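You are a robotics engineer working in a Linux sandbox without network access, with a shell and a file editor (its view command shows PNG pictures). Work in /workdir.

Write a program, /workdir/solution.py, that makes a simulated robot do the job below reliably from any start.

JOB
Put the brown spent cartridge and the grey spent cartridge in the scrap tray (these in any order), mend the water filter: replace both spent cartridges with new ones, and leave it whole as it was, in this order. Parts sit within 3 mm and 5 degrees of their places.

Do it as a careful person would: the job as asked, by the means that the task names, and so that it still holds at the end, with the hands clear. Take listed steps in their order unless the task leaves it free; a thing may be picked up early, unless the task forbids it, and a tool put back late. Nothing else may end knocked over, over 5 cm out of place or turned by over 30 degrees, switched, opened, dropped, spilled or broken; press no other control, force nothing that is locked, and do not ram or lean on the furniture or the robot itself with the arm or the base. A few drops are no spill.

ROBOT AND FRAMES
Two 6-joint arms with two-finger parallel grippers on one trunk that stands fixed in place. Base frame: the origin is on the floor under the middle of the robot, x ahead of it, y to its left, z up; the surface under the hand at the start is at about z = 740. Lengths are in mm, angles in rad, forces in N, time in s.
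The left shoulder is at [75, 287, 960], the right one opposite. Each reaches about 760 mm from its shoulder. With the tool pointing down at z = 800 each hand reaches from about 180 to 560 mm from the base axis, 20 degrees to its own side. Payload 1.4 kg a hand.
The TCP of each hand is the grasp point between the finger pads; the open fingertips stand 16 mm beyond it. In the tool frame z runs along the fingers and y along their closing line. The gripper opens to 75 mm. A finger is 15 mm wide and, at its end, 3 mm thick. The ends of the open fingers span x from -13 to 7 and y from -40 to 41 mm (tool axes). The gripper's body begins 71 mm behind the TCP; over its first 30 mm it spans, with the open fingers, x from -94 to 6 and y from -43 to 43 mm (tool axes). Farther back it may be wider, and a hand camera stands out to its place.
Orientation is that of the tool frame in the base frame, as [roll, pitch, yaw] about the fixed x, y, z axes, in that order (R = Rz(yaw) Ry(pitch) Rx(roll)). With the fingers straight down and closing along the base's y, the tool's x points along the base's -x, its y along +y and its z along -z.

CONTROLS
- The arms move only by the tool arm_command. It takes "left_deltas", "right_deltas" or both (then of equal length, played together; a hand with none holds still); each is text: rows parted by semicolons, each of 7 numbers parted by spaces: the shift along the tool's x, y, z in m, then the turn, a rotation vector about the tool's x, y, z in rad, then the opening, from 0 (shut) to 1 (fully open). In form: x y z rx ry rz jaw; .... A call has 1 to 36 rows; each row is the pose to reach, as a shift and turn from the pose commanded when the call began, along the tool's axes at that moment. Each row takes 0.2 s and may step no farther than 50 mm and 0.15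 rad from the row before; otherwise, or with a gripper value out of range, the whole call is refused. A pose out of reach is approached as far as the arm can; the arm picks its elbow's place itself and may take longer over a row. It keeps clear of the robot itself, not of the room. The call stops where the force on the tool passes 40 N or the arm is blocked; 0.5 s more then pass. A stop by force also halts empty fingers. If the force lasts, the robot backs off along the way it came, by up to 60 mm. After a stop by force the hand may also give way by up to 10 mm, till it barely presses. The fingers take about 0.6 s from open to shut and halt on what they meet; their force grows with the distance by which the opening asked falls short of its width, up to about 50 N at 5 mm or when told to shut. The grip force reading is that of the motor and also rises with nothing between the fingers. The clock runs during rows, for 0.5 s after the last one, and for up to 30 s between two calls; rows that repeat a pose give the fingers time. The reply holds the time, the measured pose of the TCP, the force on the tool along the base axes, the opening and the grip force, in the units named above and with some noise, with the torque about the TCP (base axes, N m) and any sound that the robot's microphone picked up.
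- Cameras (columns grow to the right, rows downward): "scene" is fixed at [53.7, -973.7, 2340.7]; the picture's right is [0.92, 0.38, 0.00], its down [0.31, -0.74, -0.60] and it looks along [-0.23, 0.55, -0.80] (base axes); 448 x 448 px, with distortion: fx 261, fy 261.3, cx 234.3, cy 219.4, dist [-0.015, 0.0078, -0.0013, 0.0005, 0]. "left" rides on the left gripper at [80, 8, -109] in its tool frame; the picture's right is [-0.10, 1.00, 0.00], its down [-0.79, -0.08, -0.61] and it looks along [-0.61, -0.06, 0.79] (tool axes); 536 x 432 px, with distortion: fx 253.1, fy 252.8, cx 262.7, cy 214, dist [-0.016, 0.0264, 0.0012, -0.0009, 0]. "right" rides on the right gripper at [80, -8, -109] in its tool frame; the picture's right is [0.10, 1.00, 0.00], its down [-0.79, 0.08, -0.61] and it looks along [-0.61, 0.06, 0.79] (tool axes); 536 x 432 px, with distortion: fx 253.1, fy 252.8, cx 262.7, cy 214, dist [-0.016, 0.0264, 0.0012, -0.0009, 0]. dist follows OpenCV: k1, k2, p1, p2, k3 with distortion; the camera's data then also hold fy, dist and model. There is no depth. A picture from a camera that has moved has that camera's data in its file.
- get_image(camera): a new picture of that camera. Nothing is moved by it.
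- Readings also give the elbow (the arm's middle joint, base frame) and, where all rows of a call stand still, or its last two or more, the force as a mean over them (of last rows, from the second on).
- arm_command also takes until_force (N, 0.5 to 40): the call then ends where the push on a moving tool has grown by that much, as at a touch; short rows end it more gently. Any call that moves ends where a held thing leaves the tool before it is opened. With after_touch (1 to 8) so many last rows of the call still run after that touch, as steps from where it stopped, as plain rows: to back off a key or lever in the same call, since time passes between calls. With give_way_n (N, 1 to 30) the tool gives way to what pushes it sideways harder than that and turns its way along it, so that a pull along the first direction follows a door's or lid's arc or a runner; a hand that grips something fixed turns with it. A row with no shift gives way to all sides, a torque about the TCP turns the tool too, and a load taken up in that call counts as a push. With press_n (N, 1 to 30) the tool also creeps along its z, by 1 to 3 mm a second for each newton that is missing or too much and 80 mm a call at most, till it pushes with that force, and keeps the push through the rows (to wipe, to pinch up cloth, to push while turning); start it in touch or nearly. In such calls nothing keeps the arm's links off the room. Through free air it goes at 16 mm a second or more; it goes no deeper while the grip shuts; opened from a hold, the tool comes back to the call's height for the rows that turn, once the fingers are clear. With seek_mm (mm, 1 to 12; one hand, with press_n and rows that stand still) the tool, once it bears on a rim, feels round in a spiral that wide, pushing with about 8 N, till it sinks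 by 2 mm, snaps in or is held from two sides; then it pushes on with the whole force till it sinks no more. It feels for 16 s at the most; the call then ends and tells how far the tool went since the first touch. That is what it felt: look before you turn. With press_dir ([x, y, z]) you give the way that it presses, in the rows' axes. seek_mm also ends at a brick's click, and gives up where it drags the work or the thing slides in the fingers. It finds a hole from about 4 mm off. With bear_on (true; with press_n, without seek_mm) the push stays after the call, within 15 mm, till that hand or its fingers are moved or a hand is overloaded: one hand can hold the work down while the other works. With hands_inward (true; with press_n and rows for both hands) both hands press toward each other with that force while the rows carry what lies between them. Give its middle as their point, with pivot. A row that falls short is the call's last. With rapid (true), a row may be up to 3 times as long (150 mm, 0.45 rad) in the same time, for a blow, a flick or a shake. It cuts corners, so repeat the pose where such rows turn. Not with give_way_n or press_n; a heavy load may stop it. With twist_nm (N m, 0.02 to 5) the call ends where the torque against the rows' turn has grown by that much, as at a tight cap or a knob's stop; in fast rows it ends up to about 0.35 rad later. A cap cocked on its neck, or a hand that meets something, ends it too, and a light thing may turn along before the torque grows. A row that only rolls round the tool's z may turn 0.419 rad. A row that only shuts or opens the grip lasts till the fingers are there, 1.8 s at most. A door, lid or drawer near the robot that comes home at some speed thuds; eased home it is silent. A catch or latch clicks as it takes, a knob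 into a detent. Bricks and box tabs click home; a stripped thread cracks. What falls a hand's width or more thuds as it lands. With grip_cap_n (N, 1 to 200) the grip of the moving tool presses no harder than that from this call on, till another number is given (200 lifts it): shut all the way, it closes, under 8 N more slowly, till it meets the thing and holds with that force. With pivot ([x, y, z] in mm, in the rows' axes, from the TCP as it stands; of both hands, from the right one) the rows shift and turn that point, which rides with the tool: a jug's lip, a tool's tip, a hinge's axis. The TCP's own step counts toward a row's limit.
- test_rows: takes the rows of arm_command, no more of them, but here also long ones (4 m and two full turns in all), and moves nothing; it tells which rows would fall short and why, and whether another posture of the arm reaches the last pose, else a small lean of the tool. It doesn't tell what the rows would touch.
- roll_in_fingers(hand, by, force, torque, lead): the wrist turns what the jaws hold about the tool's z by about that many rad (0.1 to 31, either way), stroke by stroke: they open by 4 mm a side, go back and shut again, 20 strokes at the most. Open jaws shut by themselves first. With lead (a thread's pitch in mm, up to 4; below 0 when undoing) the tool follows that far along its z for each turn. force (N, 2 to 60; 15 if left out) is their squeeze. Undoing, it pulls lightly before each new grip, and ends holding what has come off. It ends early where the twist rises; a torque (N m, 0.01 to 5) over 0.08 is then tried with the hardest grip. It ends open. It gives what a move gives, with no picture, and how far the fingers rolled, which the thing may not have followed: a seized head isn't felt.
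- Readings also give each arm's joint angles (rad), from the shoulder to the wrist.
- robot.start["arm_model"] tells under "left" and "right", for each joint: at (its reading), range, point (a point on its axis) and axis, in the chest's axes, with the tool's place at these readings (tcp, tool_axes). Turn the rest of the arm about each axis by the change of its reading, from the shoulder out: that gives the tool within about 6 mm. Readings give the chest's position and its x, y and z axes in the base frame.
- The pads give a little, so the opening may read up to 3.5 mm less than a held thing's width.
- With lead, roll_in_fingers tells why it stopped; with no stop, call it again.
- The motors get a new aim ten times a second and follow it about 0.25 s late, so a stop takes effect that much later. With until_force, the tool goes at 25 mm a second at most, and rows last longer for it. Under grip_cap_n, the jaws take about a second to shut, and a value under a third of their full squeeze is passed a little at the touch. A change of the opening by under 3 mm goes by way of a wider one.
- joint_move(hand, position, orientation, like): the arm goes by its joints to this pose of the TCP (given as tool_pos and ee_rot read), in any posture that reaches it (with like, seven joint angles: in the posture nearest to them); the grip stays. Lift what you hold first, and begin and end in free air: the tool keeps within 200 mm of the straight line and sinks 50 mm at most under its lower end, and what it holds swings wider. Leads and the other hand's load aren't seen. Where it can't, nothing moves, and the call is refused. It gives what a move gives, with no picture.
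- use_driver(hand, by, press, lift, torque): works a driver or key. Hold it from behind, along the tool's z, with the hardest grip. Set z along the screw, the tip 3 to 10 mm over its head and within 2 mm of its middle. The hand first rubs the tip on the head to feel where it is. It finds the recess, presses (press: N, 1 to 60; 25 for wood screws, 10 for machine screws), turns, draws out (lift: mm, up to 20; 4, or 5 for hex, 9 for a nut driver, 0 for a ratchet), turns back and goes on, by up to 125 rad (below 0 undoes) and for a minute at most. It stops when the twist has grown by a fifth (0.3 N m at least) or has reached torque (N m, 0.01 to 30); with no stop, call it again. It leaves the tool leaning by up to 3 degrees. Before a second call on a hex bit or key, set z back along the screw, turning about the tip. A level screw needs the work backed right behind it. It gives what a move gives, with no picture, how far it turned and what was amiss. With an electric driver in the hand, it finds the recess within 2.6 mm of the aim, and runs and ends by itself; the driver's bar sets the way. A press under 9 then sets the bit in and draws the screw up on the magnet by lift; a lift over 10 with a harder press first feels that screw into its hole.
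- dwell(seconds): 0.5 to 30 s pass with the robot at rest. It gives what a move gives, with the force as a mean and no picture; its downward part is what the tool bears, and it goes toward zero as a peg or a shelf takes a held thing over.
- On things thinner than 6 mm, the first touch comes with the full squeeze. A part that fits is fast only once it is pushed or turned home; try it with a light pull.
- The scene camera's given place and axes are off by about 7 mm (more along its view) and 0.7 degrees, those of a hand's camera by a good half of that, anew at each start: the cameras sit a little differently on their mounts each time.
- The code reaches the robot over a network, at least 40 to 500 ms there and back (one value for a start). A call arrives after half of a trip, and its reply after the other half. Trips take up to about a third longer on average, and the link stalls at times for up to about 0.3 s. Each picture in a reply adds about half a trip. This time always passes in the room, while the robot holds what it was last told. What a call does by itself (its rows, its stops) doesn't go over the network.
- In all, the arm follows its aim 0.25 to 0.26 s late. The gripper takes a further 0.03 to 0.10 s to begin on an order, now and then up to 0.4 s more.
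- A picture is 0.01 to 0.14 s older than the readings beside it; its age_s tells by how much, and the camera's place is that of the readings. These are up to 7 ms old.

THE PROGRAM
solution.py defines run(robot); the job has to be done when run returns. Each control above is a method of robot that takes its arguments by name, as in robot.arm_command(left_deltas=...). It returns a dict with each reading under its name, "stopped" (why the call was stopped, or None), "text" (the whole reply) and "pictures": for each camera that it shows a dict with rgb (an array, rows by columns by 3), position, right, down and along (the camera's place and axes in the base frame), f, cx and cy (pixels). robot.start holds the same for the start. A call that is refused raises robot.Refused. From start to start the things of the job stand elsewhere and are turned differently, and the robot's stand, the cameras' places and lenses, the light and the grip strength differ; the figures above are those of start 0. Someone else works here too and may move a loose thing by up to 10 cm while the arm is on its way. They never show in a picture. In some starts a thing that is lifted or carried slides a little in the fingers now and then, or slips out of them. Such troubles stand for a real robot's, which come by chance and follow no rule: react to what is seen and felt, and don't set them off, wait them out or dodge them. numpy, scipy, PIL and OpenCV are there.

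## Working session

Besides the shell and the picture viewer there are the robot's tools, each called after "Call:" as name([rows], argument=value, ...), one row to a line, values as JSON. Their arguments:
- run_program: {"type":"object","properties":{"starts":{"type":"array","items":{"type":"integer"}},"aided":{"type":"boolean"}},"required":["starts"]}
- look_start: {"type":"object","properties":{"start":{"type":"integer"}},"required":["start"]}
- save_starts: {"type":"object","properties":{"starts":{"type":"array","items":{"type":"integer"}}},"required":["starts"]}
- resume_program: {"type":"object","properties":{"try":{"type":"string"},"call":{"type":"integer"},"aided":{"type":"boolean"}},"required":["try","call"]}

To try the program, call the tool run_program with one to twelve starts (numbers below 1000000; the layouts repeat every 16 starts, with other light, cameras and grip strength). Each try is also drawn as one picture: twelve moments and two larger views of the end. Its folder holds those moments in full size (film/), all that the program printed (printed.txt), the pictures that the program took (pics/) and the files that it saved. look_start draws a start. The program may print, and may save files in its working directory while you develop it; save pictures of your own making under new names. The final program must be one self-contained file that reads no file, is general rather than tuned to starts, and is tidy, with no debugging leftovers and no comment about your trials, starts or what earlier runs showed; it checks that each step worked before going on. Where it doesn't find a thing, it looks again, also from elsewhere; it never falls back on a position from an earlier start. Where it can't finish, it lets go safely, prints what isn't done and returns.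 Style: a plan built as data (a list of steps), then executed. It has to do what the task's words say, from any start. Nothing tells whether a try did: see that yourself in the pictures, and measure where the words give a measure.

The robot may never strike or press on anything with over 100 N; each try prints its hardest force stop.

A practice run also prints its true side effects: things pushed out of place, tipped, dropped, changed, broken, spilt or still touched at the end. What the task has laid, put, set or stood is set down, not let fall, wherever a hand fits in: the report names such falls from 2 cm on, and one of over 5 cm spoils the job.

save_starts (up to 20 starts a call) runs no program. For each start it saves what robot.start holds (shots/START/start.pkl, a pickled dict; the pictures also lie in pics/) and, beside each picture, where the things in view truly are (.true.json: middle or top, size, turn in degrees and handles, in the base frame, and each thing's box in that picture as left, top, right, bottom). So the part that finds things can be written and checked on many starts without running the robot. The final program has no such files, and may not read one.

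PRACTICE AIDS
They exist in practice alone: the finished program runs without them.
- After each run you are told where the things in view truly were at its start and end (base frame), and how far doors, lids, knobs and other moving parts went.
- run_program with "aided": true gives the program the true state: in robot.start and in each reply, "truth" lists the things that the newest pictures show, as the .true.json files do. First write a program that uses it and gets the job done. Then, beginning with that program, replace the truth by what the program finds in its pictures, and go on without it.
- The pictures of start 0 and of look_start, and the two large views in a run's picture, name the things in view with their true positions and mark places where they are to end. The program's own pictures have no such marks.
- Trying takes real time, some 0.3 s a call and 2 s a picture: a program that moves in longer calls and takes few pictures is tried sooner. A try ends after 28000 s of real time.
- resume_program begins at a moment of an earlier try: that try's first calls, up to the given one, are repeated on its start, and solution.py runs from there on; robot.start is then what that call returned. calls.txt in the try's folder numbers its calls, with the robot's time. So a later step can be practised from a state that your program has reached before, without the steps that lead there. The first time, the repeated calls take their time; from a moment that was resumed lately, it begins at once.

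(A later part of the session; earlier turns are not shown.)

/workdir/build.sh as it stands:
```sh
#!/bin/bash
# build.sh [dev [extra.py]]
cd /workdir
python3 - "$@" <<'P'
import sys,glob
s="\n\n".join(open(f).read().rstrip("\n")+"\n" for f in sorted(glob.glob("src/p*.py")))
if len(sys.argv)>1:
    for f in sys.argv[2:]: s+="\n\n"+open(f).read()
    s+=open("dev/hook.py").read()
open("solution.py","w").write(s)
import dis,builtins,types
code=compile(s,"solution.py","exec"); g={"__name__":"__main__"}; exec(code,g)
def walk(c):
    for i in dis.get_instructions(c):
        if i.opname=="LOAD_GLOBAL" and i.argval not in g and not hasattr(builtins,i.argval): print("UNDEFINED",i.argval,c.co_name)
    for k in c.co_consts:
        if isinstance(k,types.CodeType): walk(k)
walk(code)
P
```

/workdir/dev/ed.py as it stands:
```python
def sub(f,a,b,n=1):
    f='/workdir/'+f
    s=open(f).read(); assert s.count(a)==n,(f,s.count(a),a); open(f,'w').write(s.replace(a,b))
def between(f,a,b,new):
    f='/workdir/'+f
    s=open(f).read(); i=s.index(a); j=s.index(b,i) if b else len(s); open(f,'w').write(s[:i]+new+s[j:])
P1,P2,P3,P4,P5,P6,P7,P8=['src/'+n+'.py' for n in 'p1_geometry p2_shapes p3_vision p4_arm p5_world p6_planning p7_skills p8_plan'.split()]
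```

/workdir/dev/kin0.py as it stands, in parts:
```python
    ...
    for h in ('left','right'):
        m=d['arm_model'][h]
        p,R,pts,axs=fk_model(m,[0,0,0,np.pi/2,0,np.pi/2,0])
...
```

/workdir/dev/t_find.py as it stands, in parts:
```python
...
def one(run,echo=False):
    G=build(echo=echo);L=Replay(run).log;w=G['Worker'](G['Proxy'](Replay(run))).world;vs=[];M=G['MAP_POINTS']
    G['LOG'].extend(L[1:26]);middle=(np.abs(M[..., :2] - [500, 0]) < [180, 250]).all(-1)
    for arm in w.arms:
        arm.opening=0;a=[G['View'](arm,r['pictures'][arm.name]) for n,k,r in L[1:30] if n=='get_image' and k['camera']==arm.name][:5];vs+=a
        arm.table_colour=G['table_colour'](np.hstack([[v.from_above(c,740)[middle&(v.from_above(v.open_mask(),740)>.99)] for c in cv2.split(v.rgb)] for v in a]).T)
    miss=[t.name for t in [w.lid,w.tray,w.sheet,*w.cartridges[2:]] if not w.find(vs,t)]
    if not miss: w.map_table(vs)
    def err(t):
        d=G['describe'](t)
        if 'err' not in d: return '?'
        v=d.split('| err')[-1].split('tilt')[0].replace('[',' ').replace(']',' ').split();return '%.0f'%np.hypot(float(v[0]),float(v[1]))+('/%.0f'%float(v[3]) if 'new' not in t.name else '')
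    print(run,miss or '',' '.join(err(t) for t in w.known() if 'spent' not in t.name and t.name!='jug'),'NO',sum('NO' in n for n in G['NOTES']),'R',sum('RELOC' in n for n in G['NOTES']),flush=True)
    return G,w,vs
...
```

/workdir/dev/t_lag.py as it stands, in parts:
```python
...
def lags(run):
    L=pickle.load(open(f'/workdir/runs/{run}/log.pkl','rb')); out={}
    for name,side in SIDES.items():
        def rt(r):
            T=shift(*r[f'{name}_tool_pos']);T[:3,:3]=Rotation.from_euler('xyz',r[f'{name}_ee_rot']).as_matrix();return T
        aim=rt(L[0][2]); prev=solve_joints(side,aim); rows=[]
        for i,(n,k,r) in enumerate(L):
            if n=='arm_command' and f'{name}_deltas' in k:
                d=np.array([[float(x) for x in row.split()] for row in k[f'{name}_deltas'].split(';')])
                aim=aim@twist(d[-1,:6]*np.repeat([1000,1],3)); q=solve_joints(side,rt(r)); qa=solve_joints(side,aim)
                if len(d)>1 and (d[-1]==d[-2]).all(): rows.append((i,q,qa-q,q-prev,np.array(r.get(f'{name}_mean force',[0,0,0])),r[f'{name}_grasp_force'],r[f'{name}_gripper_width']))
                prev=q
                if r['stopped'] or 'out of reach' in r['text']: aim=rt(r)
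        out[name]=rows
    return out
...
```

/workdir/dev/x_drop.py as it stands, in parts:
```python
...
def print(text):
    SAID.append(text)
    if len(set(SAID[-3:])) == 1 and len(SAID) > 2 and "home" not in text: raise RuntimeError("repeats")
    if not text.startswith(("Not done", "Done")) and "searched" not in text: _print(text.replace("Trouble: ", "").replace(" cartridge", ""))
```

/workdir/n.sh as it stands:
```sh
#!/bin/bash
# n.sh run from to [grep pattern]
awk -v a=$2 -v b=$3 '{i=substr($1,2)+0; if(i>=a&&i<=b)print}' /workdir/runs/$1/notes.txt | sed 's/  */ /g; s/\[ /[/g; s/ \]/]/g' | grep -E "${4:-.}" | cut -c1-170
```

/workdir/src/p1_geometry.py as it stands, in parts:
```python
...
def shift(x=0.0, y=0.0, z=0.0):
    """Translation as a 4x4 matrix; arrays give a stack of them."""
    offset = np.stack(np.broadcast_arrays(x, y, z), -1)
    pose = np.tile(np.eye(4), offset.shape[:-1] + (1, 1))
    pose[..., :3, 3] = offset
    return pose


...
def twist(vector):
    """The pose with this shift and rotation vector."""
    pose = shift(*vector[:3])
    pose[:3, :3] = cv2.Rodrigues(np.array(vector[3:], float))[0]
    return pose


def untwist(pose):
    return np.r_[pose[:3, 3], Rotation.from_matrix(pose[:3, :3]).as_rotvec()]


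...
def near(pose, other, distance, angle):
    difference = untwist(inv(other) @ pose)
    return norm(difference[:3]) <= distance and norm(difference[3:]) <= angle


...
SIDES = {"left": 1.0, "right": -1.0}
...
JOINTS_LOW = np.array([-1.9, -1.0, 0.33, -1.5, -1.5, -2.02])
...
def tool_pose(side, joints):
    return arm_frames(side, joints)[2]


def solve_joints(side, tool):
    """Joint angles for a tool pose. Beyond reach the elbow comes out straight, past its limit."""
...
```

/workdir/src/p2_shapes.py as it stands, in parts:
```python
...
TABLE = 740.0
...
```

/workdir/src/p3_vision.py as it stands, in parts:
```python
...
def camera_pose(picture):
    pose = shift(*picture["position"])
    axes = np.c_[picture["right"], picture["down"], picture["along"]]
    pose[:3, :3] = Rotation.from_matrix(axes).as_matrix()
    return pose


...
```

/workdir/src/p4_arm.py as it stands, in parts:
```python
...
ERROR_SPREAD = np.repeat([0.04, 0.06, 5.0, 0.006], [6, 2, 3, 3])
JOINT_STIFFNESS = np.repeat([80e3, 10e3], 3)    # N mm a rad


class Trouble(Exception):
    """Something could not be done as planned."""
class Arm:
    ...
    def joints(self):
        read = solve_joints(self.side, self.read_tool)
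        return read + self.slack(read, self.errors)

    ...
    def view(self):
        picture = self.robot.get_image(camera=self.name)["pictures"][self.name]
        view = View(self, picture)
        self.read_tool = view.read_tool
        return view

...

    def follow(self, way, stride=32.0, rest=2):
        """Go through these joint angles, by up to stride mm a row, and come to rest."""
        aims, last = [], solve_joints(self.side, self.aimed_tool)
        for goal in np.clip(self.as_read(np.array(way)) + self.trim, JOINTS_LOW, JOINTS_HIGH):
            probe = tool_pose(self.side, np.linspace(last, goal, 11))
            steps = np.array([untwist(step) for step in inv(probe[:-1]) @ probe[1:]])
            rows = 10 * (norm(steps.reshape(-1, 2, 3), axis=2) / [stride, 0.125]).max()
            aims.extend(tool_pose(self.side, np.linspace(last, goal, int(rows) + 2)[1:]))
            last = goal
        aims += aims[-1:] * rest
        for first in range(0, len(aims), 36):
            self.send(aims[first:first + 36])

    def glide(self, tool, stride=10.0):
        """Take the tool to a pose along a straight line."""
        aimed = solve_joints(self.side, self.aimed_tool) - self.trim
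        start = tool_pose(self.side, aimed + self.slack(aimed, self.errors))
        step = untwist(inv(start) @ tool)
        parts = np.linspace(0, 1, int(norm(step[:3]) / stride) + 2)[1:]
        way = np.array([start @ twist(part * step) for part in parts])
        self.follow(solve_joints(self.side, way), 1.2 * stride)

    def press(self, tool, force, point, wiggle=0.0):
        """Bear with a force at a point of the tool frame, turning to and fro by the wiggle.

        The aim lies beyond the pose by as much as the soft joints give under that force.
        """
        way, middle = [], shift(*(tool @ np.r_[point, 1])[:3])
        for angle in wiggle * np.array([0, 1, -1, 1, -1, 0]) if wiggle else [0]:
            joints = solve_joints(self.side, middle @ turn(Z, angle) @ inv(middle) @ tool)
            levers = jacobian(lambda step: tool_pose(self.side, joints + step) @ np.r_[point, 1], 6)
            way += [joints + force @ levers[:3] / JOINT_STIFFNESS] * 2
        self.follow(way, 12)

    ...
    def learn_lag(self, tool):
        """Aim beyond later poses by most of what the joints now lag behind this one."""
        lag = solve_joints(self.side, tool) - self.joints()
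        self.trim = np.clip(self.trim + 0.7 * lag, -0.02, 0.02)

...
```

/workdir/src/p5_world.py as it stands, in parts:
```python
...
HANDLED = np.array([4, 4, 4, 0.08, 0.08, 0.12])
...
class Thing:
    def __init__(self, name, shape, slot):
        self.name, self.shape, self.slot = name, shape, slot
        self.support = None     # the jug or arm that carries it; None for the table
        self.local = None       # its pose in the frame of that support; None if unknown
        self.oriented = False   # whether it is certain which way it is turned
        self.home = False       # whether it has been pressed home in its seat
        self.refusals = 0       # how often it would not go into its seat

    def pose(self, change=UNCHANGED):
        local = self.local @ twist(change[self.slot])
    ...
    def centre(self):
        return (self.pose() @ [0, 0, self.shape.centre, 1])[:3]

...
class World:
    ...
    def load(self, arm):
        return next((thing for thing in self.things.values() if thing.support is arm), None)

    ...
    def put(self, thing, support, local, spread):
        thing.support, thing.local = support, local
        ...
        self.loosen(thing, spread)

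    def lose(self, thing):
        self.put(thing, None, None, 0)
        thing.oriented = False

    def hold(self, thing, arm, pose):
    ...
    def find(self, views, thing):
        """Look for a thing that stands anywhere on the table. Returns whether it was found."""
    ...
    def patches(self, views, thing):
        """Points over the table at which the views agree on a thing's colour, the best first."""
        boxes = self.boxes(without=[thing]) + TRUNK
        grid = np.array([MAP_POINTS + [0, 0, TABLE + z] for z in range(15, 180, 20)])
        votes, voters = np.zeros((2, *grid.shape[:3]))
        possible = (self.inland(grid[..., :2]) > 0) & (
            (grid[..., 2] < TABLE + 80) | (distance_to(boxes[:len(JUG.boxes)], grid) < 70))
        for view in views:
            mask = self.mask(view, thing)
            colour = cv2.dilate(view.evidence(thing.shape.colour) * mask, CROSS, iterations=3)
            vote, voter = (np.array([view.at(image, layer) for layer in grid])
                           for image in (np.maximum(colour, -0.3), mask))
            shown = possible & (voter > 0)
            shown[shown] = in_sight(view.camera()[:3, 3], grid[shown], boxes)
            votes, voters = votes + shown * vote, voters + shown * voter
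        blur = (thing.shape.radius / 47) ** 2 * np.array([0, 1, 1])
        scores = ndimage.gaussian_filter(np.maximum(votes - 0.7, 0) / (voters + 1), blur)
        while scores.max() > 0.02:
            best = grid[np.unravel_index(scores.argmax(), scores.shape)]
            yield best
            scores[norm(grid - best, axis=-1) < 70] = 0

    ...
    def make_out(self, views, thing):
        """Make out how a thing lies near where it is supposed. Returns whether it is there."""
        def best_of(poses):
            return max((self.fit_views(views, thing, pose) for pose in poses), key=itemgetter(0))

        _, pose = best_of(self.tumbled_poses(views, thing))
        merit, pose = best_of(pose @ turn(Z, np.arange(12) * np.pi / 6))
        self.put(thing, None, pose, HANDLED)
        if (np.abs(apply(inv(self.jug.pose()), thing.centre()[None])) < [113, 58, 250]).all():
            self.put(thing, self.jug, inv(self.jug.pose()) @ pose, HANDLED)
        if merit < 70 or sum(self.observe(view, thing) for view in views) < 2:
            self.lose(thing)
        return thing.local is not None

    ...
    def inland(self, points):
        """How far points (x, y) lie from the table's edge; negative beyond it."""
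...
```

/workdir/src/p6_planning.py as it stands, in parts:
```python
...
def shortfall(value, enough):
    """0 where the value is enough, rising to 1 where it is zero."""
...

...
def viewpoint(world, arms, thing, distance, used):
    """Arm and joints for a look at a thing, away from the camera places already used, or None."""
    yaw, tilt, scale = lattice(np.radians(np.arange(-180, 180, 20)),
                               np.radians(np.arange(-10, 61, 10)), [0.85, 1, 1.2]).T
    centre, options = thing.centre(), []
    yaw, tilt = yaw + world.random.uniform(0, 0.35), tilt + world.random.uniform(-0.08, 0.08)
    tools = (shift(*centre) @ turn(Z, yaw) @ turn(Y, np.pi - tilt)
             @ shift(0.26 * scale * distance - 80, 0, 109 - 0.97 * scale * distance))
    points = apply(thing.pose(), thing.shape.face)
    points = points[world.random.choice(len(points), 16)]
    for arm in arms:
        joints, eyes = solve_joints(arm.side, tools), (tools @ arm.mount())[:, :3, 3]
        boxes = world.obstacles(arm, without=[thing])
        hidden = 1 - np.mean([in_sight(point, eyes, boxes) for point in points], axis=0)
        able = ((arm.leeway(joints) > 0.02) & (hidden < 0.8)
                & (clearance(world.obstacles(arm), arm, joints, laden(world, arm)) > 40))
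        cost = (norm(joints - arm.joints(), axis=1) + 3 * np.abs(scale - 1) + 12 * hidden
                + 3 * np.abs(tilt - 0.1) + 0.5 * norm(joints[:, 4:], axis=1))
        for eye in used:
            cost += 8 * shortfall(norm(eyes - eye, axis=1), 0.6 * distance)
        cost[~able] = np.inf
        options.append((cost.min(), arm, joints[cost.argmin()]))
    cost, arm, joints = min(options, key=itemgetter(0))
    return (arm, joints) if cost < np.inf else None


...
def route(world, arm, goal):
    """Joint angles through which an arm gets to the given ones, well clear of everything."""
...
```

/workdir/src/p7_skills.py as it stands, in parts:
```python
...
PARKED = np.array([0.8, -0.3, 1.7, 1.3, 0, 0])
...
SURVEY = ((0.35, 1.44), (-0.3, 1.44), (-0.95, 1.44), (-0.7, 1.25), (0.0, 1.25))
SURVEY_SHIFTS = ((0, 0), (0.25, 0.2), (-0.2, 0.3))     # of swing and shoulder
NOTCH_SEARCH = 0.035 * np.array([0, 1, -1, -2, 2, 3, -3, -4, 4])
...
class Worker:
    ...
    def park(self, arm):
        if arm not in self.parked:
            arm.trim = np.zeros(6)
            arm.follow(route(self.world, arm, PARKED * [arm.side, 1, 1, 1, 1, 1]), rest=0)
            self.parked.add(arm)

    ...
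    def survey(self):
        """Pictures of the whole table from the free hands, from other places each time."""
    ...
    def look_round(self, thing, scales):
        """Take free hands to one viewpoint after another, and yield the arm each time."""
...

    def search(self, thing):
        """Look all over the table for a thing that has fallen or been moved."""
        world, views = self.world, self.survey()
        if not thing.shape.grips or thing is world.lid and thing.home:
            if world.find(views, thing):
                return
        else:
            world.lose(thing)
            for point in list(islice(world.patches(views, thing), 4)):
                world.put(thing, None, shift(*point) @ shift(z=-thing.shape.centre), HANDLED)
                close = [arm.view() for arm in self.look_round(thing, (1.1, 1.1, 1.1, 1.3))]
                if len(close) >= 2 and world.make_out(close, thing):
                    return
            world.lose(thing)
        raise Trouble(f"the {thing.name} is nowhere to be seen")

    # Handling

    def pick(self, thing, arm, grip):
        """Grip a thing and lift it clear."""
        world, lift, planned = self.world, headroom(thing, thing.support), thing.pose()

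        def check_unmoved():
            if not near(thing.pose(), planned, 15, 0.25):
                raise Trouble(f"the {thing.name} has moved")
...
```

```bash
cd /workdir/dev; cat > t_tmp.py <<'E'
from t_lag import *
np.set_printoptions(precision=2,suppress=True,linewidth=200)
A=pickle.load(open('lags.pkl','rb'))
for run,a,b in (('036_start43',0,260),):
  L=pickle.load(open(f'/workdir/runs/{run}/log.pkl','rb'))
  for i,q,lag,mv,F,gf,w in A[run]['right']:
    if (i<128 or i>165) and i>20:
      E=tool_pose(-1,q+lag)@inv(tool_pose(-1,q)); print(i,q,np.degrees(untwist(E)[3:]),(tool_pose(-1,q+lag)-tool_pose(-1,q))[:3,3])
  for i in (121,123): print(L[i][2]['text'].split('left_elbow')[1]); print(len(L[i][1]['right_deltas'].split(';')), L[i-1][2].get('t'),[k for k in L[i][2]])
E
python3 t_tmp.py
```

```text
21 [ 0.94 -0.13  1.54  1.45  0.   -0.  ] [-0.28 -0.04  0.37] [-1.54  0.13 -2.25]
23 [ 0.69 -0.13  1.55  1.26  0.   -0.01] [ 0.32 -0.26 -0.16] [-0.86  1.15 -0.31]
25 [ 0.01 -0.14  1.56  1.25 -0.    0.  ] [ 0.18 -0.   -0.11] [ 1.46 -0.8   0.19]
27 [ 0.82  0.37  1.05  1.3  -0.04  0.17] [-0.4   0.06 -0.03] [-0.17  2.06 -0.91]
66 [ 0.68  0.63  1.04  1.16 -0.02  0.14] [-0.4   0.08  0.06] [ 0.42 -3.83 -1.93]
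81 [ 1.05  0.46  1.47  0.44  0.31 -0.31] [0.08 0.   0.31] [ 1.83 -0.36 -0.18]
90 [ 0.72  0.83  1.03  0.54 -0.22  0.34] [-0.4   0.17 -0.21] [ 1.1  -2.82 -0.97]
92 [ 0.5   0.77  1.04  0.67  0.36 -0.45] [ 0.11 -0.16  0.44] [-1.68 -0.91  4.54]
121 [ 0.38  1.11  0.38  1.04 -0.03  0.12] [-0.83  1.62  0.14] [ -3.26  -2.85 -10.8 ]
123 [ 0.2   0.99  0.79  0.88  0.52 -0.75] [ 1.77 -3.72  0.16] [11.    2.2  21.76]
125 [ 0.2   0.99  0.83  0.87  0.52 -0.75] [ 2.09 -5.05  0.11] [16.6   3.4  31.66]
126 [ 0.37  0.98  0.99  0.48 -0.03  0.1 ] [ 1.81 -5.55 -0.04] [19.44  5.29 34.96]
166 [ 0.31  1.09  0.75  1.13  0.68 -1.17] [ 2.09 -5.12  0.02] [19.46  6.16 27.95]
168 [1.22 0.54 1.7  0.16 0.03 0.12] [ 2.77 -4.99 -0.04] [15.61  8.16  9.76]
170 [1.22 0.6  1.73 0.08 0.03 0.13] [ 2.19 -4.87  0.12] [17.39  7.44  5.62]
171 [1.22 0.6  1.73 0.08 0.01 0.12] [ 2.32 -5.5   0.19] [21.22  6.55  5.89]
172 [1.22 0.6  1.74 0.06 0.02 0.11] [ 1.56 -5.05 -0.19] [21.09  3.48  4.58]
173 [1.22 0.6  1.74 0.06 0.01 0.11] [ 1.65 -5.01 -0.18] [22.13  3.39  4.5 ]
174 [1.22 0.6  1.74 0.06 0.01 0.11] [ 1.61 -5.   -0.34] [23.29  2.76  4.25]
175 [ 1.22  0.62  1.75 -0.01  0.01  0.11] [-0.83 -3.97 -0.3 ] [ 19.7   -5.67 -11.19]
176 [ 1.22  0.62  1.75 -0.01  0.01  0.12] [-0.87 -3.81 -0.18] [ 19.5   -5.67 -10.09]
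177 [1.23 0.56 1.67 0.19 0.04 0.17] [ 2.44 -4.53  0.36] [15.8   4.81 10.61]
219 [ 1.23 -0.55  2.29  0.55 -0.5   0.54] [ 1.96 -4.83  0.06] [ 4.43 -0.28 -2.83]
222 [ 0.54  0.1   1.18  1.44  0.31 -0.51] [ 1.85 -4.58  0.28] [-2.25 -4.96  4.54]
241 [ 0.4  -0.16  1.58  1.23  0.43 -0.58] [ 1.94 -5.11  0.55] [ 1.69 -0.69  3.51]
: [21.7, 260.3, 1212.0]
right_tool_pos: [615.9, -81.1, 932.5]
right_ee_rot: [3.09, 0.604, -2.916]
right_contact_force: [-11.2, -3.8, -2.0]
right_mean force: [-6.58, -2.3, -0.76]
right_wrist_torque: [0.04, -0.03, 0.01]
right_gripper_width: 0.0
right_grasp_force: 39.8
right_joint angles: [0.375, 1.112, 0.0, 0.384, 1.04, 1.604, 0.122]
right_elbow: [301.0, -206.9, 1076.0]
right joints allow a turn about the tool's z of: [1.92, -2.094]
chest position: [0.1, -0.0, 960.0]
chest axes: [[1.0, 0.0, 0.0], [0.0, 1.0, 0.0], [0.0, 0.0, 1.0]]
27 260.9 ['stopped', 'text', 't', 'left_tool_pos', 'left_ee_rot', 'left_contact_force', 'left_mean force', 'left_wrist_torque', 'left_gripper_width', 'left_grasp_force', 'left_joint angles', 'left_elbow', 'right_tool_pos', 'right_ee_rot', 'right_contact_force', 'right_mean force', 'right_wrist_torque', 'right_gripper_width', 'right_grasp_force', 'right_joint angles', 'right_elbow', "right joints allow a turn about the tool's z of", 'chest position', 'chest axes', 'pictures']
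: [21.7, 260.3, 1212.0]
right_tool_pos: [610.5, -132.2, 890.3]
right_ee_rot: [3.133, 0.695, -2.065]
right_contact_force: [5.9, 0.1, 1.2]
right_mean force: [4.72, 0.89, 1.28]
right_wrist_torque: [-0.07, 0.03, -0.03]
right_gripper_width: 0.0
right_grasp_force: 0.1
right_joint angles: [0.195, 0.993, 0.0, 0.785, 0.881, 1.047, -0.754]
right_elbow: [297.8, -252.2, 1103.3]
right joints allow a turn about the tool's z of: [2.793, -1.222]
chest position: [0.1, -0.0, 960.0]
chest axes: [[1.0, 0.0, 0.0], [0.0, 1.0, 0.0], [0.0, 0.0, 1.0]]
9 None ['stopped', 'text', 't', 'left_tool_pos', 'left_ee_rot', 'left_contact_force', 'left_mean force', 'left_wrist_torque', 'left_gripper_width', 'left_grasp_force', 'left_joint angles', 'left_elbow', 'right_tool_pos', 'right_ee_rot', 'right_contact_force', 'right_mean force', 'right_wrist_torque', 'right_gripper_width', 'right_grasp_force', 'right_joint angles', 'right_elbow', "right joints allow a turn about the tool's z of", 'chest position', 'chest axes', 'pictures']
```

```bash
cd /workdir/dev; cat > t_tmp.py <<'E'
from t_lag import *
np.set_printoptions(precision=3,suppress=True,linewidth=200)
L=pickle.load(open(f'/workdir/runs/036_start43/log.pkl','rb')); name='right';side=-1
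def rt(r):
    T=shift(*r[f'{name}_tool_pos']);T[:3,:3]=Rotation.from_euler('xyz',r[f'{name}_ee_rot']).as_matrix();return T
aim=rt(L[0][2]); M=inv(aim)@camera_pose(L[0][2]['pictures'][name])
for i,(n,k,r) in enumerate(L[:127]):
    if n=='arm_command' and f'{name}_deltas' in k:
        d=np.array([[float(x) for x in row.split()] for row in k[f'{name}_deltas'].split(';')])
        if i>=120:
            print(i,'t',r['t'],len(d))
            for row in d[-7 if i==121 else 0:]: print('   ',solve_joints(side,aim@twist(row[:6]*np.repeat([1000,1],3))),row[6])
            print('  got',solve_joints(side,rt(r)))
        aim=aim@twist(d[-1,:6]*np.repeat([1000,1],3))
    elif i>=119: print(i,n,r.get('t'),list(k),solve_joints(side,camera_pose(r['pictures'][name])@inv(M)) if name in r['pictures'] else solve_joints(side,rt(r)), r['text'][-200:] if n=='get_image' else '')
print(L[0][2]['arm_model']['right'])
E
python3 t_tmp.py; sed -n 120,128p ../runs/036_start43/calls.txt | cut -c1-200
```

```text
120 260.9 s arm_command
121 267.1 s arm_command
122 267.5 s get_image
123 271.0 s arm_command
124 271.3 s get_image
125 273.3 s arm_command
126 276.2 s arm_command
127 276.4 s get_image
128 278.4 s arm_commandTraceback (most recent call last):
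  File "/workdir/dev/t_tmp.py", line 15, in <module>
    elif i>=119: print(i,n,r.get('t'),list(k),solve_joints(side,camera_pose(r['pictures'][name])@inv(M)) if name in r['pictures'] else solve_joints(side,rt(r)), r['text'][-200:] if n=='get_image' else '')
                                                                                                                                                         ~~^^^
  File "/workdir/dev/t_tmp.py", line 5, in rt
    T=shift(*r[f'{name}_tool_pos']);T[:3,:3]=Rotation.from_euler('xyz',r[f'{name}_ee_rot']).as_matrix();return T
             ~^^^^^^^^^^^^^^^^^^^^
KeyError: 'right_tool_pos'
```

```bash
cd /workdir/dev; sed -i 's/elif i>=119/elif i>=122/' t_tmp.py; python3 t_tmp.py | cut -c1-900
```

```text
121 t 267.1 27
    [ 0.189  0.903  0.591  1.084 -0.028  0.107] 0.0
    [ 0.235  0.959  0.54   1.077 -0.029  0.11 ] 0.0
    [ 0.281  1.015  0.488  1.07  -0.031  0.112] 0.0
    [ 0.327  1.071  0.437  1.062 -0.032  0.115] 0.0
    [ 0.373  1.128  0.385  1.055 -0.034  0.118] 0.0
    [ 0.373  1.128  0.385  1.055 -0.034  0.118] 0.0
    [ 0.373  1.128  0.385  1.055 -0.034  0.118] 0.0
  got [ 0.375  1.114  0.38   1.042 -0.034  0.123]
122 get_image None ['camera'] [ 0.375  1.124  0.431  1.049 -0.034  0.122] taken
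123 t 271.0 9
    [ 0.347  1.105  0.441  1.025  0.048 -0.006] 0.0
    [ 0.321  1.082  0.496  0.995  0.131 -0.13 ] 0.0
    [ 0.295  1.06   0.552  0.965  0.213 -0.254] 0.0
    [ 0.269  1.037  0.608  0.935  0.295 -0.378] 0.0
    [ 0.243  1.014  0.663  0.905  0.377 -0.502] 0.0
    [ 0.217  0.992  0.719  0.875  0.46  -0.626] 0.0
    [ 0.191  0.969  0.775  0.846  0.542 -0.75 ] 0.0
    [ 0.191  0.969  0.775  0.846  0.542 -0.75 ] 0.0
    [ 0.191  0.969  0.775  0.846  0.542 -0.75 ] 0.0
  got [ 0.197  0.992  0.789  0.878  0.522 -0.752]
124 get_image None ['camera'] [ 0.196  0.995  0.79   0.883  0.524 -0.753] taken
125 t 273.3 2
    [ 0.191  0.969  0.775  0.846  0.542 -0.75 ] 0.826667
    [ 0.191  0.969  0.775  0.846  0.542 -0.75 ] 0.826667
  got [ 0.197  0.989  0.827  0.868  0.522 -0.753]
126 t 276.2 10
    [ 0.214  0.967  0.796  0.796  0.47  -0.644] 0.826667
    [ 0.236  0.965  0.817  0.747  0.398 -0.539] 0.826667
    [ 0.259  0.963  0.839  0.698  0.326 -0.434] 0.826667
    [ 0.281  0.962  0.86   0.648  0.254 -0.328] 0.826667
    [ 0.303  0.96   0.881  0.599  0.182 -0.223] 0.826667
    [ 0.326  0.958  0.903  0.55   0.11  -0.118] 0.826667
    [ 0.348  0.956  0.924  0.5    0.039 -0.012] 0.826667
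    [ 0.37   0.954  0.946  0.451 -0.033  0.093] 0.826667
    [ 0.37   0.954  0.946  0.451 -0.033  0.093] 0.826667
    [ 0.37   0.954  0.946  0.451 -0.033  0.093] 0.826667
  got [ 0.373  0.975  0.993  0.484 -0.03   0.098]
{'at': [0.00401, 0.46862, 0.0, 1.62804, 1.03638, 1.57568, -0.00244], 'range': [[-2.58309, 3.01942], [-1.53589, 2.05949], [0.0, 0.0], [0.03491, 3.05433], [-1.53589, 1.53589], [0.03491, 3.10669], [-2.05949, 2.05949]], 'point': [[60.0, -300.0, -40.9], [80.0, -299.9, 0.0], [80.0, -299.9, 0.0], [199.2, -299.4, 235.5], [441.2, -298.4, 164.5], [481.4, -298.3, 90.8], [442.2, -298.6, 55.2]], 'axis': [[0.0, 0.0, 1.0], [-0.004, 1.0, 0.0], [0.0, 0.0, 0.0], [-0.004, 1.0, 0.0], [-0.004, 1.0, 0.0], [-1.0, -0.004, -0.0085], [0.0085, -0.0049, -1.0]], 'slides': [False, False, False, False, False, False, False], 'tcp': [399.3, -299.6, -76.2], 'tool_axes': [[-0.9999, -0.0065, -0.0085], [-0.0065, 1.0, -0.005], [0.0085, -0.0049, -1.0]]}
```

```bash
cd /workdir/dev; cat > t_tmp.py <<'E'
from t_lag import *
import collections,re
np.set_printoptions(precision=3,suppress=True,linewidth=200)
C=collections.defaultdict(list)
for f in sorted(glob.glob('/workdir/runs/03[1-6]*/log.pkl')):
    L=pickle.load(open(f,'rb'))
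    for i,(n,k,r) in enumerate(L):
        if n=='arm_command':
            for l in r['text'].split('\n'):
                if not l.startswith(('left_','right_','t:','chest','right joints allow','left joints allow','stops so far')): C[re.sub(r'\d+','#',l)[:230]].append((f.split('/')[3],i))
for l,v in C.items(): print(len(v),v[:2],l)
L=pickle.load(open(f'/workdir/runs/036_start43/log.pkl','rb')); name='right';side=-1
def rt(r):
    T=shift(*r[f'{name}_tool_pos']);T[:3,:3]=Rotation.from_euler('xyz',r[f'{name}_ee_rot']).as_matrix();return T
aim=rt(L[0][2])
for i,(n,k,r) in enumerate(L[:122]):
    if n=='arm_command' and f'{name}_deltas' in k:
        d=np.array([[float(x) for x in row.split()] for row in k[f'{name}_deltas'].split(';')])
        aim=aim@twist(d[-1,:6]*np.repeat([1000,1],3))
        if i>=88: print(i,len(d),solve_joints(side,aim),'got',solve_joints(side,rt(r)),'rot',norm(d[-1,3:6]))
    elif i in (96,97,119,120) and 'right_tool_pos' in r: print(i,solve_joints(side,rt(r)))
E
python3 t_tmp.py
```

```text
33 [('031_start19', 36), ('031_start19', 233)] heard: pop
21 [('031_start19', 219), ('031_start19', 251)] heard: snap
9 [('034_start17', 303), ('034_start17', 379)] heard: thud
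3 [('034_start18', 267), ('036_start32', 363)] stopped in row # (left hand): the held thing left the tool; the commanded pose is now the measured one
1 [('035_start10', 353)] right hand out of reach, approached as far as the arm can: row # (row #: the arm would meet the robot's body; short by #.# mm and #.# rad)
1 [('035_start9', 463)] left hand out of reach, approached as far as the arm can: row # (row #: the arm would meet the robot's body; short by #.# mm and #.# rad)
10 [('036_start32', 155), ('036_start32', 174)] stopped in row # (right hand): the arm was blocked; the commanded pose is now the measured one
144 [('036_start47', 1), ('036_start47', 2)] head pan, tilt: [#.#, #.#]
90 12 [ 0.717  0.834  1.023  0.545 -0.219  0.333] got [ 0.721  0.832  1.027  0.538 -0.217  0.336] rot 1.1718767327722657
92 9 [ 0.501  0.758  1.045  0.676  0.364 -0.455] got [ 0.502  0.769  1.042  0.668  0.359 -0.448] rot 0.7547265238362834
95 26 [-0.779 -0.278  1.673  1.234  0.002  0.051] got [-0.776 -0.273  1.667  1.232  0.004  0.043] rot 1.9067625881758328
96 [-0.776 -0.274  1.669  1.231  0.004  0.043]
120 [-0.778 -0.272  1.668  1.234  0.003  0.044]
121 27 [ 0.373  1.128  0.385  1.055 -0.034  0.118] got [ 0.375  1.114  0.38   1.042 -0.034  0.123] rot 1.0786897331679763
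```

```bash
cd /workdir/dev; cat > t_tmp.py <<'E'
from t_lag import *
np.set_printoptions(precision=2,suppress=True,linewidth=200)
A=pickle.load(open('lags.pkl','rb')); R=[]
for run in A:
  for name,side in SIDES.items():
    rows=[r for r in A[run][name] if norm(r[4])<8]
    E=np.array([np.degrees(untwist(tool_pose(side,q+lag)@inv(tool_pose(side,q)))[3:]) for i,q,lag,*_ in rows])
    R+=[(r[1][2],r[1][1],abs(r[2][2])) for r in rows if run not in('036_start43','036_start32')]
    st=np.array([norm(np.median(E[k:k+7],0)-np.median(E[max(0,k-7):k],0)) if 3<k<len(E)-4 else 0 for k in range(len(E))])
    if st.max()>0.7: k=st.argmax(); print(run,name,'step %.1f'%st.max(),[(rows[j][0],round(rows[j][1][2],2),round(norm(E[j]),1)) for j in range(max(k-4,0),min(k+4,len(E)))])
R=np.array(R)
for lo,hi in ((0,.45),(.45,.6),(.6,.8),(.8,1.1),(1.1,1.5),(1.5,3)):
    m=(R[:,0]>lo)&(R[:,0]<=hi); print(lo,hi,m.sum(),1000*np.percentile(R[m,2],[50,90,99]) if m.any() else '')
E
python3 t_tmp.py | sed 's/np.float64//g'
```

```text
031_start19 left step 1.5 [(111, (0.59), (0.4)), (112, (0.56), (0.3)), (114, (0.65), (0.3)), (115, (0.67), (0.3)), (116, (0.67), (0.3)), (117, (0.45), (1.2)), (119, (1.72), (0.8)), (121, (1.83), (1.4))]
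031_start19 right step 1.6 [(73, (1.64), (0.7)), (75, (1.7), (0.3)), (76, (1.71), (0.6)), (78, (1.75), (0.6)), (79, (1.75), (0.2)), (80, (1.42), (2.1)), (84, (0.94), (1.2)), (85, (0.94), (1.3))]
031_start20 left step 2.0 [(144, (0.78), (0.3)), (145, (0.79), (0.5)), (146, (0.67), (1.6)), (148, (0.77), (1.8)), (150, (0.98), (2.1)), (151, (1.0), (1.7)), (152, (0.99), (1.7)), (154, (1.04), (1.7))]
031_start20 right step 1.3 [(224, (1.59), (1.5)), (226, (1.58), (0.5)), (227, (1.57), (0.8)), (228, (1.56), (1.0)), (229, (1.59), (4.1)), (230, (1.57), (4.9)), (231, (1.66), (6.3)), (232, (1.67), (2.3))]
031_start23 left step 1.0 [(57, (1.48), (0.5)), (58, (1.49), (0.5)), (60, (1.54), (0.5)), (61, (1.54), (0.3)), (62, (1.18), (1.5)), (64, (2.09), (0.9)), (66, (2.17), (0.9)), (67, (2.18), (0.7))]
031_start23 right step 1.3 [(75, (1.86), (0.4)), (77, (1.92), (0.4)), (78, (1.93), (0.2)), (80, (1.97), (0.3)), (81, (1.97), (0.6)), (82, (1.66), (2.1)), (84, (1.23), (1.9)), (86, (1.29), (1.2))]
032_start20 left step 1.9 [(141, (0.78), (0.7)), (142, (0.79), (0.3)), (143, (0.79), (0.2)), (144, (0.79), (0.3)), (145, (0.79), (0.4)), (146, (0.8), (0.4)), (149, (0.77), (1.7)), (151, (0.98), (2.0))]
032_start20 right step 1.3 [(190, (1.6), (1.4)), (192, (1.59), (0.6)), (193, (1.57), (0.9)), (194, (1.56), (0.9)), (195, (1.6), (4.0)), (196, (1.57), (4.8)), (197, (1.66), (6.4)), (198, (1.67), (2.3))]
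032_start23 left step 1.6 [(199, (1.1), (1.5)), (201, (1.02), (0.9)), (203, (0.97), (1.4)), (204, (0.96), (1.6)), (205, (1.04), (4.8)), (206, (1.03), (6.0)), (207, (1.08), (8.1)), (211, (1.19), (0.7))]
032_start23 right step 1.7 [(79, (1.98), (0.2)), (80, (1.98), (0.2)), (81, (1.97), (0.3)), (82, (1.97), (0.1)), (83, (1.65), (2.0)), (85, (1.23), (2.1)), (87, (1.28), (1.5)), (88, (1.28), (1.5))]
035_start10 left step 2.0 [(81, (1.97), (0.3)), (82, (1.97), (0.2)), (84, (2.0), (0.4)), (85, (2.0), (0.3)), (86, (1.71), (1.9)), (90, (0.98), (2.3)), (91, (0.98), (2.2)), (92, (0.97), (2.0))]
035_start10 right step 0.7 [(341, (1.6), (0.3)), (343, (1.58), (0.5)), (345, (1.58), (0.3)), (347, (1.68), (0.7)), (349, (1.67), (0.5)), (351, (2.16), (0.6)), (353, (2.47), (3.9)), (354, (1.62), (0.7))]
035_start11 left step 0.8 [(120, (1.52), (0.2)), (121, (1.53), (0.3)), (123, (1.59), (0.3)), (124, (1.59), (0.5)), (125, (1.22), (1.4)), (128, (1.37), (1.3)), (129, (1.37), (1.3)), (130, (1.37), (0.6))]
035_start12 left step 2.2 [(89, (1.09), (0.5)), (90, (1.1), (0.7)), (92, (1.16), (0.6)), (93, (1.16), (0.6)), (94, (0.79), (2.8)), (96, (1.06), (2.0)), (100, (1.17), (1.3)), (101, (1.15), (1.6))]
035_start12 right step 2.7 [(119, (2.64), (2.8)), (120, (2.64), (2.8)), (121, (2.64), (2.4)), (122, (2.36), (2.3)), (125, (1.36), (1.1)), (126, (1.36), (1.1)), (127, (1.36), (0.4)), (128, (1.36), (0.4))]
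035_start8 right step 0.7 [(38, (1.09), (1.4)), (39, (1.09), (1.4)), (40, (1.09), (0.6)), (41, (1.09), (0.5)), (54, (1.38), (0.5)), (56, (1.38), (0.3)), (58, (1.37), (0.4)), (60, (1.36), (0.4))]
035_start9 left step 3.3 [(373, (2.03), (2.1)), (374, (2.03), (2.9)), (375, (2.03), (3.6)), (376, (2.03), (2.7)), (377, (1.95), (1.2)), (379, (0.67), (1.2)), (381, (0.9), (1.8)), (382, (0.91), (2.1))]
035_start9 right step 1.2 [(167, (1.37), (0.5)), (169, (1.42), (0.5)), (170, (1.42), (0.6)), (172, (1.47), (0.6)), (173, (1.48), (0.3)), (174, (1.16), (1.0)), (177, (1.06), (1.1)), (178, (1.06), (1.1))]
036_start32 left step 2.0 [(408, (1.13), (1.1)), (412, (1.1), (0.8)), (413, (1.1), (1.2)), (414, (1.1), (1.4)), (415, (1.15), (3.4)), (416, (1.13), (5.3)), (417, (1.2), (6.6)), (421, (1.3), (0.3))]
036_start32 right step 2.5 [(153, (2.41), (0.9)), (154, (2.42), (0.7)), (156, (2.42), (0.2)), (157, (2.34), (0.8)), (158, (2.16), (3.3)), (160, (2.26), (2.7)), (161, (2.26), (3.0)), (162, (2.26), (3.4))]
036_start40 left step 0.9 [(53, (1.32), (0.5)), (54, (1.34), (0.8)), (56, (1.39), (0.4)), (57, (1.39), (0.3)), (58, (0.94), (0.9)), (60, (1.89), (0.8)), (62, (1.97), (0.9)), (63, (1.98), (0.9))]
036_start40 right step 2.3 [(99, (0.85), (0.5)), (100, (0.86), (0.3)), (102, (0.87), (0.6)), (103, (0.87), (0.6)), (104, (0.82), (2.7)), (106, (2.04), (2.3)), (108, (2.05), (1.5)), (109, (2.05), (2.0))]
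036_start41 right step 1.0 [(73, (1.36), (0.5)), (75, (1.42), (0.4)), (76, (1.42), (0.6)), (78, (1.47), (0.5)), (79, (1.47), (0.5)), (80, (1.13), (0.9)), (82, (0.86), (1.1)), (84, (0.93), (0.5))]
036_start42 left step 2.3 [(53, (1.96), (0.4)), (54, (1.97), (0.8)), (56, (2.01), (0.5)), (57, (2.01), (0.4)), (58, (1.72), (2.1)), (60, (0.99), (2.1)), (62, (1.01), (1.5)), (63, (1.01), (2.2))]
036_start42 right step 1.9 [(175, (2.47), (0.3)), (177, (2.5), (0.3)), (178, (2.5), (0.3)), (179, (2.44), (1.2)), (181, (0.91), (0.8)), (185, (1.12), (1.6)), (186, (1.12), (1.9)), (187, (1.12), (2.1))]
036_start43 left step 1.5 [(184, (2.4), (0.6)), (185, (2.41), (0.5)), (187, (2.46), (0.7)), (188, (2.46), (0.6)), (189, (2.34), (0.7)), (191, (1.12), (1.1)), (193, (1.31), (1.7)), (194, (1.32), (1.6))]
036_start43 right step 5.5 [(90, (1.03), (0.5)), (92, (1.04), (0.5)), (121, (0.38), (1.8)), (123, (0.79), (4.1)), (125, (0.83), (5.5)), (126, (0.99), (5.8)), (128, (1.04), (4.9)), (129, (1.02), (5.6))]
036_start44 left step 1.7 [(60, (1.14), (0.5)), (62, (1.16), (0.4)), (63, (1.17), (0.4)), (64, (1.18), (1.0)), (65, (0.83), (2.3)), (67, (1.15), (1.4)), (71, (1.29), (1.2)), (72, (1.27), (1.7))]
036_start44 right step 3.3 [(87, (2.65), (1.5)), (88, (2.65), (2.0)), (89, (2.65), (2.3)), (90, (2.64), (2.1)), (91, (2.64), (1.4)), (92, (2.37), (2.2)), (96, (1.01), (1.8)), (97, (1.01), (2.1))]
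036_start45 left step 1.5 [(150, (1.92), (0.5)), (151, (1.92), (0.6)), (153, (1.96), (0.4)), (154, (1.96), (0.2)), (155, (1.87), (1.5)), (159, (1.1), (1.3)), (160, (1.1), (1.8)), (161, (1.1), (1.5))]
036_start45 right step 1.5 [(138, (0.79), (1.2)), (139, (0.79), (1.5)), (140, (0.79), (1.8)), (141, (0.81), (1.2)), (142, (0.8), (0.4)), (143, (0.74), (0.1)), (172, (1.69), (0.4)), (174, (1.01), (0.5))]
036_start46 left step 2.4 [(181, (1.11), (1.5)), (185, (1.1), (1.0)), (186, (1.09), (1.1)), (187, (1.08), (1.1)), (188, (1.12), (4.2)), (189, (1.12), (6.1)), (190, (1.16), (8.1)), (194, (1.26), (0.3))]
036_start46 right step 2.0 [(126, (1.01), (0.2)), (127, (1.01), (0.3)), (129, (1.05), (0.5)), (130, (1.05), (0.5)), (131, (0.99), (2.4)), (133, (1.67), (1.8)), (135, (1.72), (1.5)), (136, (1.72), (1.9))]
036_start47 left step 1.8 [(103, (2.22), (0.6)), (104, (2.12), (0.6)), (106, (1.07), (1.0)), (108, (1.24), (1.3)), (109, (1.24), (1.8)), (110, (1.24), (1.8)), (112, (1.32), (1.5)), (113, (1.41), (1.3))]
036_start47 right step 0.8 [(142, (1.39), (0.2)), (144, (1.43), (0.1)), (145, (1.43), (0.1)), (146, (1.34), (1.2)), (148, (1.09), (0.9)), (150, (1.27), (0.9)), (151, (1.27), (1.3)), (152, (1.25), (1.2))]
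0 0.45 4 [16.63 65.77 83.25]
0.45 0.6 32 [20.07 64.62 92.21]
0.6 0.8 92 [ 9.21 29.04 40.82]
0.8 1.1 501 [ 7.38 19.3  31.08]
1.1 1.5 998 [ 5.71 14.09 25.38]
1.5 3 1052 [ 4.25 11.05 19.19]
```

```bash
cd /workdir/dev; cat > t_tmp.py <<'E'
from t_lag import *
np.set_printoptions(precision=1,suppress=True,linewidth=200)
A=pickle.load(open('lags.pkl','rb')); R=[]
for run in A:
  L=pickle.load(open(f'/workdir/runs/{run}/log.pkl','rb'))
  for name,side in SIDES.items():
    for i,q,lag,mv,F,gf,w in A[run][name]:
        e=untwist(inv(tool_pose(side,q))@tool_pose(side,q+lag)); R.append((round(norm(e[:3])),round(norm(e[3:]),2),round(norm(F),1),w,run[2:],i,bool(L[i][2]['stopped']),L[i][2].get('heard')))
R.sort(reverse=True)
for r in [r for r in R if r[6]][:13:2]+[r for r in R if not r[6]][:8]: print(r)
print([(r[0],r[2],r[3]) for r in R if r[7]=='snap'])
E
python3 t_tmp.py | sed 's/np.float64//g'; cd ..; for r in $(cd runs; ls -d 036_* 031_* 032_*); do echo -n "$r: "; ./n.sh $r 0 9999 "stroke|snap|PICK.* lid|home" | awk '/PICK/{p=$3" "$6" "$7; n=0; s=""} /snap/{s=s" SNAP@"(n%6)} /stroke/{n++; if(n%6==0) s=s" end"$3$4","$5" F"$12} /home/{s=s" FAIL"} END{print p,s}'; done
```

```text
(102, (0.34), (9.7), 31.6, '6_start32', 155, True, None)
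(100, (0.33), (9.6), 31.6, '6_start32', 193, True, None)
(99, (0.33), (9.5), 31.6, '6_start32', 269, True, None)
(98, (0.33), (8.9), 31.6, '6_start32', 250, True, None)
(98, (0.32), (9.5), 31.6, '6_start32', 288, True, None)
(3, (0.01), (1.8), 0.0, '6_start41', 106, True, None)
(118, (0.38), (16.4), 17.5, '2_start23', 246, False, None)
(118, (0.37), (15.1), 17.7, '2_start23', 210, False, None)
(98, (0.3), (17.2), 17.6, '6_start47', 193, False, None)
(96, (0.31), (14.9), 17.2, '6_start46', 193, False, None)
(91, (0.29), (12.5), 11.4, '1_start19', 132, False, None)
(91, (0.26), (12.8), 11.1, '5_start9', 390, False, None)
(89, (0.29), (17.1), 17.6, '6_start32', 420, False, None)
(89, (0.28), (15.4), 17.2, '1_start19', 220, False, None)
[(71, (8.4), 17.3), (36, (9.2), 17.3), (34, (7.5), 17.8), (30, (12.4), 17.5), (26, (10.7), 17.7), (26, (8.7), 17.2), (25, (9.1), 17.7), (24, (10.1), 17.3), (24, (9.1), 17.6), (24, (8.5), 17.5), (22, (9.5), 17.6), (21, (10.3), 17.5), (21, (10.2), 17.4), (21, (9.0), 17.2)]
031_start19: right tilt 20  SNAP@4 end[-3.7-0.,-4.3] F15.8]
031_start20: right tilt 40  SNAP@4 end[-0.6-2.,-2.2] F15.6]
031_start23: left tilt 40 
032_start20: right tilt 40  SNAP@4 end[-1.5-1.2,-1.9] F16.1]
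032_start23: left tilt 40  SNAP@4 end[-3.8-1.,-4.8] F16.1]
036_start32: left tilt 30  SNAP@4 end[-4.-1.6,-3.6] F16.8]
036_start40: right tilt 30  SNAP@4 end[-2.2-2.,-2.1] F15.9]
036_start41: right tilt 10 
036_start42: right tilt 30  SNAP@4 end[7.50.5,-2.9] F15.3]
036_start43: left tilt 10  end[2.1-0.5,-1.6] F12.6] FAIL SNAP@4 end[0.1-0.9,-2.4] F14.]
036_start44: right tilt 10  SNAP@4 end[1.8-2.1,-0.8] F17.4]
036_start45: right tilt 30  SNAP@4 end[-3.1-1.5,-3.8] F14.3]
036_start46: left tilt 30  SNAP@4 end[-2.3-2.4,-4.] F14.9]
036_start47: left tilt 30  SNAP@4 end[-4.7-0.5,-3.5] F17.2]
```

```bash
cd /workdir/dev; cat > /tmp/e.py <<'E'
from ed import *
sub(P4,"""JOINT_STIFFNESS = np.repeat([80e3, 10e3], 3)    # N mm a rad
""","""JOINT_STIFFNESS = np.repeat([80e3, 10e3], 3)    # N mm a rad
# How far beyond its true goal a joint may be aimed: to make up for lag, and to press.
MOST_TRIM, MOST_GIVE = np.repeat([0.025, 0.05], 3), 0.17
""")
sub(P4,"""            way += [joints + force @ levers[:3] / JOINT_STIFFNESS] * 2
""","""            give = force @ levers[:3] / JOINT_STIFFNESS
            way += [joints + give * MOST_GIVE / np.abs(give).max(initial=MOST_GIVE)] * 2
""")
sub(P4,"np.clip(self.trim + 0.7 * lag, -0.02, 0.02)","np.clip(self.trim + 0.7 * lag, -MOST_TRIM, MOST_TRIM)")
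sub(P4,'''    def glide(self, tool, stride=10.0):
''','''    def fly(self, way):
        """Go through free air. A tool that ends far off was not commanded as assumed: start anew."""
        self.trim = np.zeros(6)
        self.follow(way)
        if not near(self.read_tool, self.aimed_tool, 35, 0.055):
            self.aimed_tool = self.read_tool
            self.follow(way[-1:])

    def glide(self, tool, stride=10.0):
''')
sub(P7,"""        arm.trim = np.zeros(6)
        arm.follow(route(self.world, arm, joints))
""","""        arm.fly(route(self.world, arm, joints))
""")
sub(P7,"""            arm.trim = np.zeros(6)
            arm.follow(route(self.world, arm, PARKED * [arm.side, 1, 1, 1, 1, 1]), rest=0)
""","""            arm.fly(route(self.world, arm, PARKED * [arm.side, 1, 1, 1, 1, 1]))
""")
sub(P4,"def follow(self, way, stride=32.0, rest=2):","def follow(self, way, stride=32.0):")
sub(P4,"aims += aims[-1:] * rest","aims += aims[-1:] * 2")
sub(P6,"""                + 3 * np.abs(tilt - 0.1) + 0.5 * norm(joints[:, 4:], axis=1))
""","""                + 3 * np.abs(tilt - 0.1) + 0.5 * norm(joints[:, 4:], axis=1)
                + 4 * shortfall(joints[:, 2] - JOINTS_LOW[2], 0.45))
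""")
# search
sub(P5,"""        self.refusals = 0       # how often it would not go into its seat
""","""        self.refusals = 0       # how often it would not go into its seat
        self.lost_at = None     # the point over the table at which it last went missing
""")
sub(P5,'''    def lose(self, thing):
        self.put(thing, None, None, 0)
        thing.oriented = False
''','''    def forget(self, thing):
        self.put(thing, None, None, 0)
        thing.oriented = thing.home = False

    def lose(self, thing):
        if thing.local is not None:
            thing.lost_at = np.r_[thing.centre()[:2], TABLE + 60]
            self.forget(thing)
''')
sub(P5,"""for view in views) < 2:
            self.lose(thing)""","""for view in views) < 2:
            self.forget(thing)""")
sub(P5,"possible = (self.inland(grid[..., :2]) > 0) & (","possible = (self.inland(grid[..., :2]) > -60) & (")
between(P7,"    def search(self, thing):","    # Handling",'''    def views_of(self, thing, point, scales):
        """Pictures from several sides of a point at which a lost thing is supposed."""
        self.world.put(thing, None, shift(*point) @ shift(z=-thing.shape.centre), HANDLED)
        return [arm.view() for arm in self.look_round(thing, scales)]

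    def search(self, thing):
        """Look all over the table for a thing that has fallen or been moved."""
        world, views = self.world, self.survey()
        if not thing.shape.grips or thing is world.lid and thing.home:
            if world.find(views, thing):
                return
        else:
            world.lose(thing)
            views += self.views_of(thing, thing.lost_at, (1.7, 1.7, 1.7))
            world.forget(thing)
            for point in list(islice(world.patches(views, thing), 4)):
                close = self.views_of(thing, point, (1.1, 1.1, 1.1, 1.3))
                if len(close) >= 2 and world.make_out(close, thing):
                    return
            world.forget(thing)
        raise Trouble(f"the {thing.name} is nowhere to be seen")

''')
sub(P7,"SURVEY_SHIFTS = ((0, 0), (0.25, 0.2), (-0.2, 0.3))     # of swing and shoulder","SURVEY_SHIFTS = ((0, 0), (0.25, 0.2), (-0.2, 0.3), (0.65, -0.1))    # of swing and shoulder")
E
PYTHONPATH=. python3 /tmp/e.py; cd ..; ./build.sh dev; grep -n "lose(\|forget(" src/*.py
```

```text
src/p5_world.py:130:    def forget(self, thing):
src/p5_world.py:134:    def lose(self, thing):
src/p5_world.py:137:            self.forget(thing)
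src/p5_world.py:393:            self.forget(thing)
src/p7_skills.py:159:            world.lose(thing)
src/p7_skills.py:161:            world.forget(thing)
src/p7_skills.py:166:            world.forget(thing)
src/p7_skills.py:198:                world.lose(thing)
src/p7_skills.py:299:                    world.lose(world.load(arm))
```

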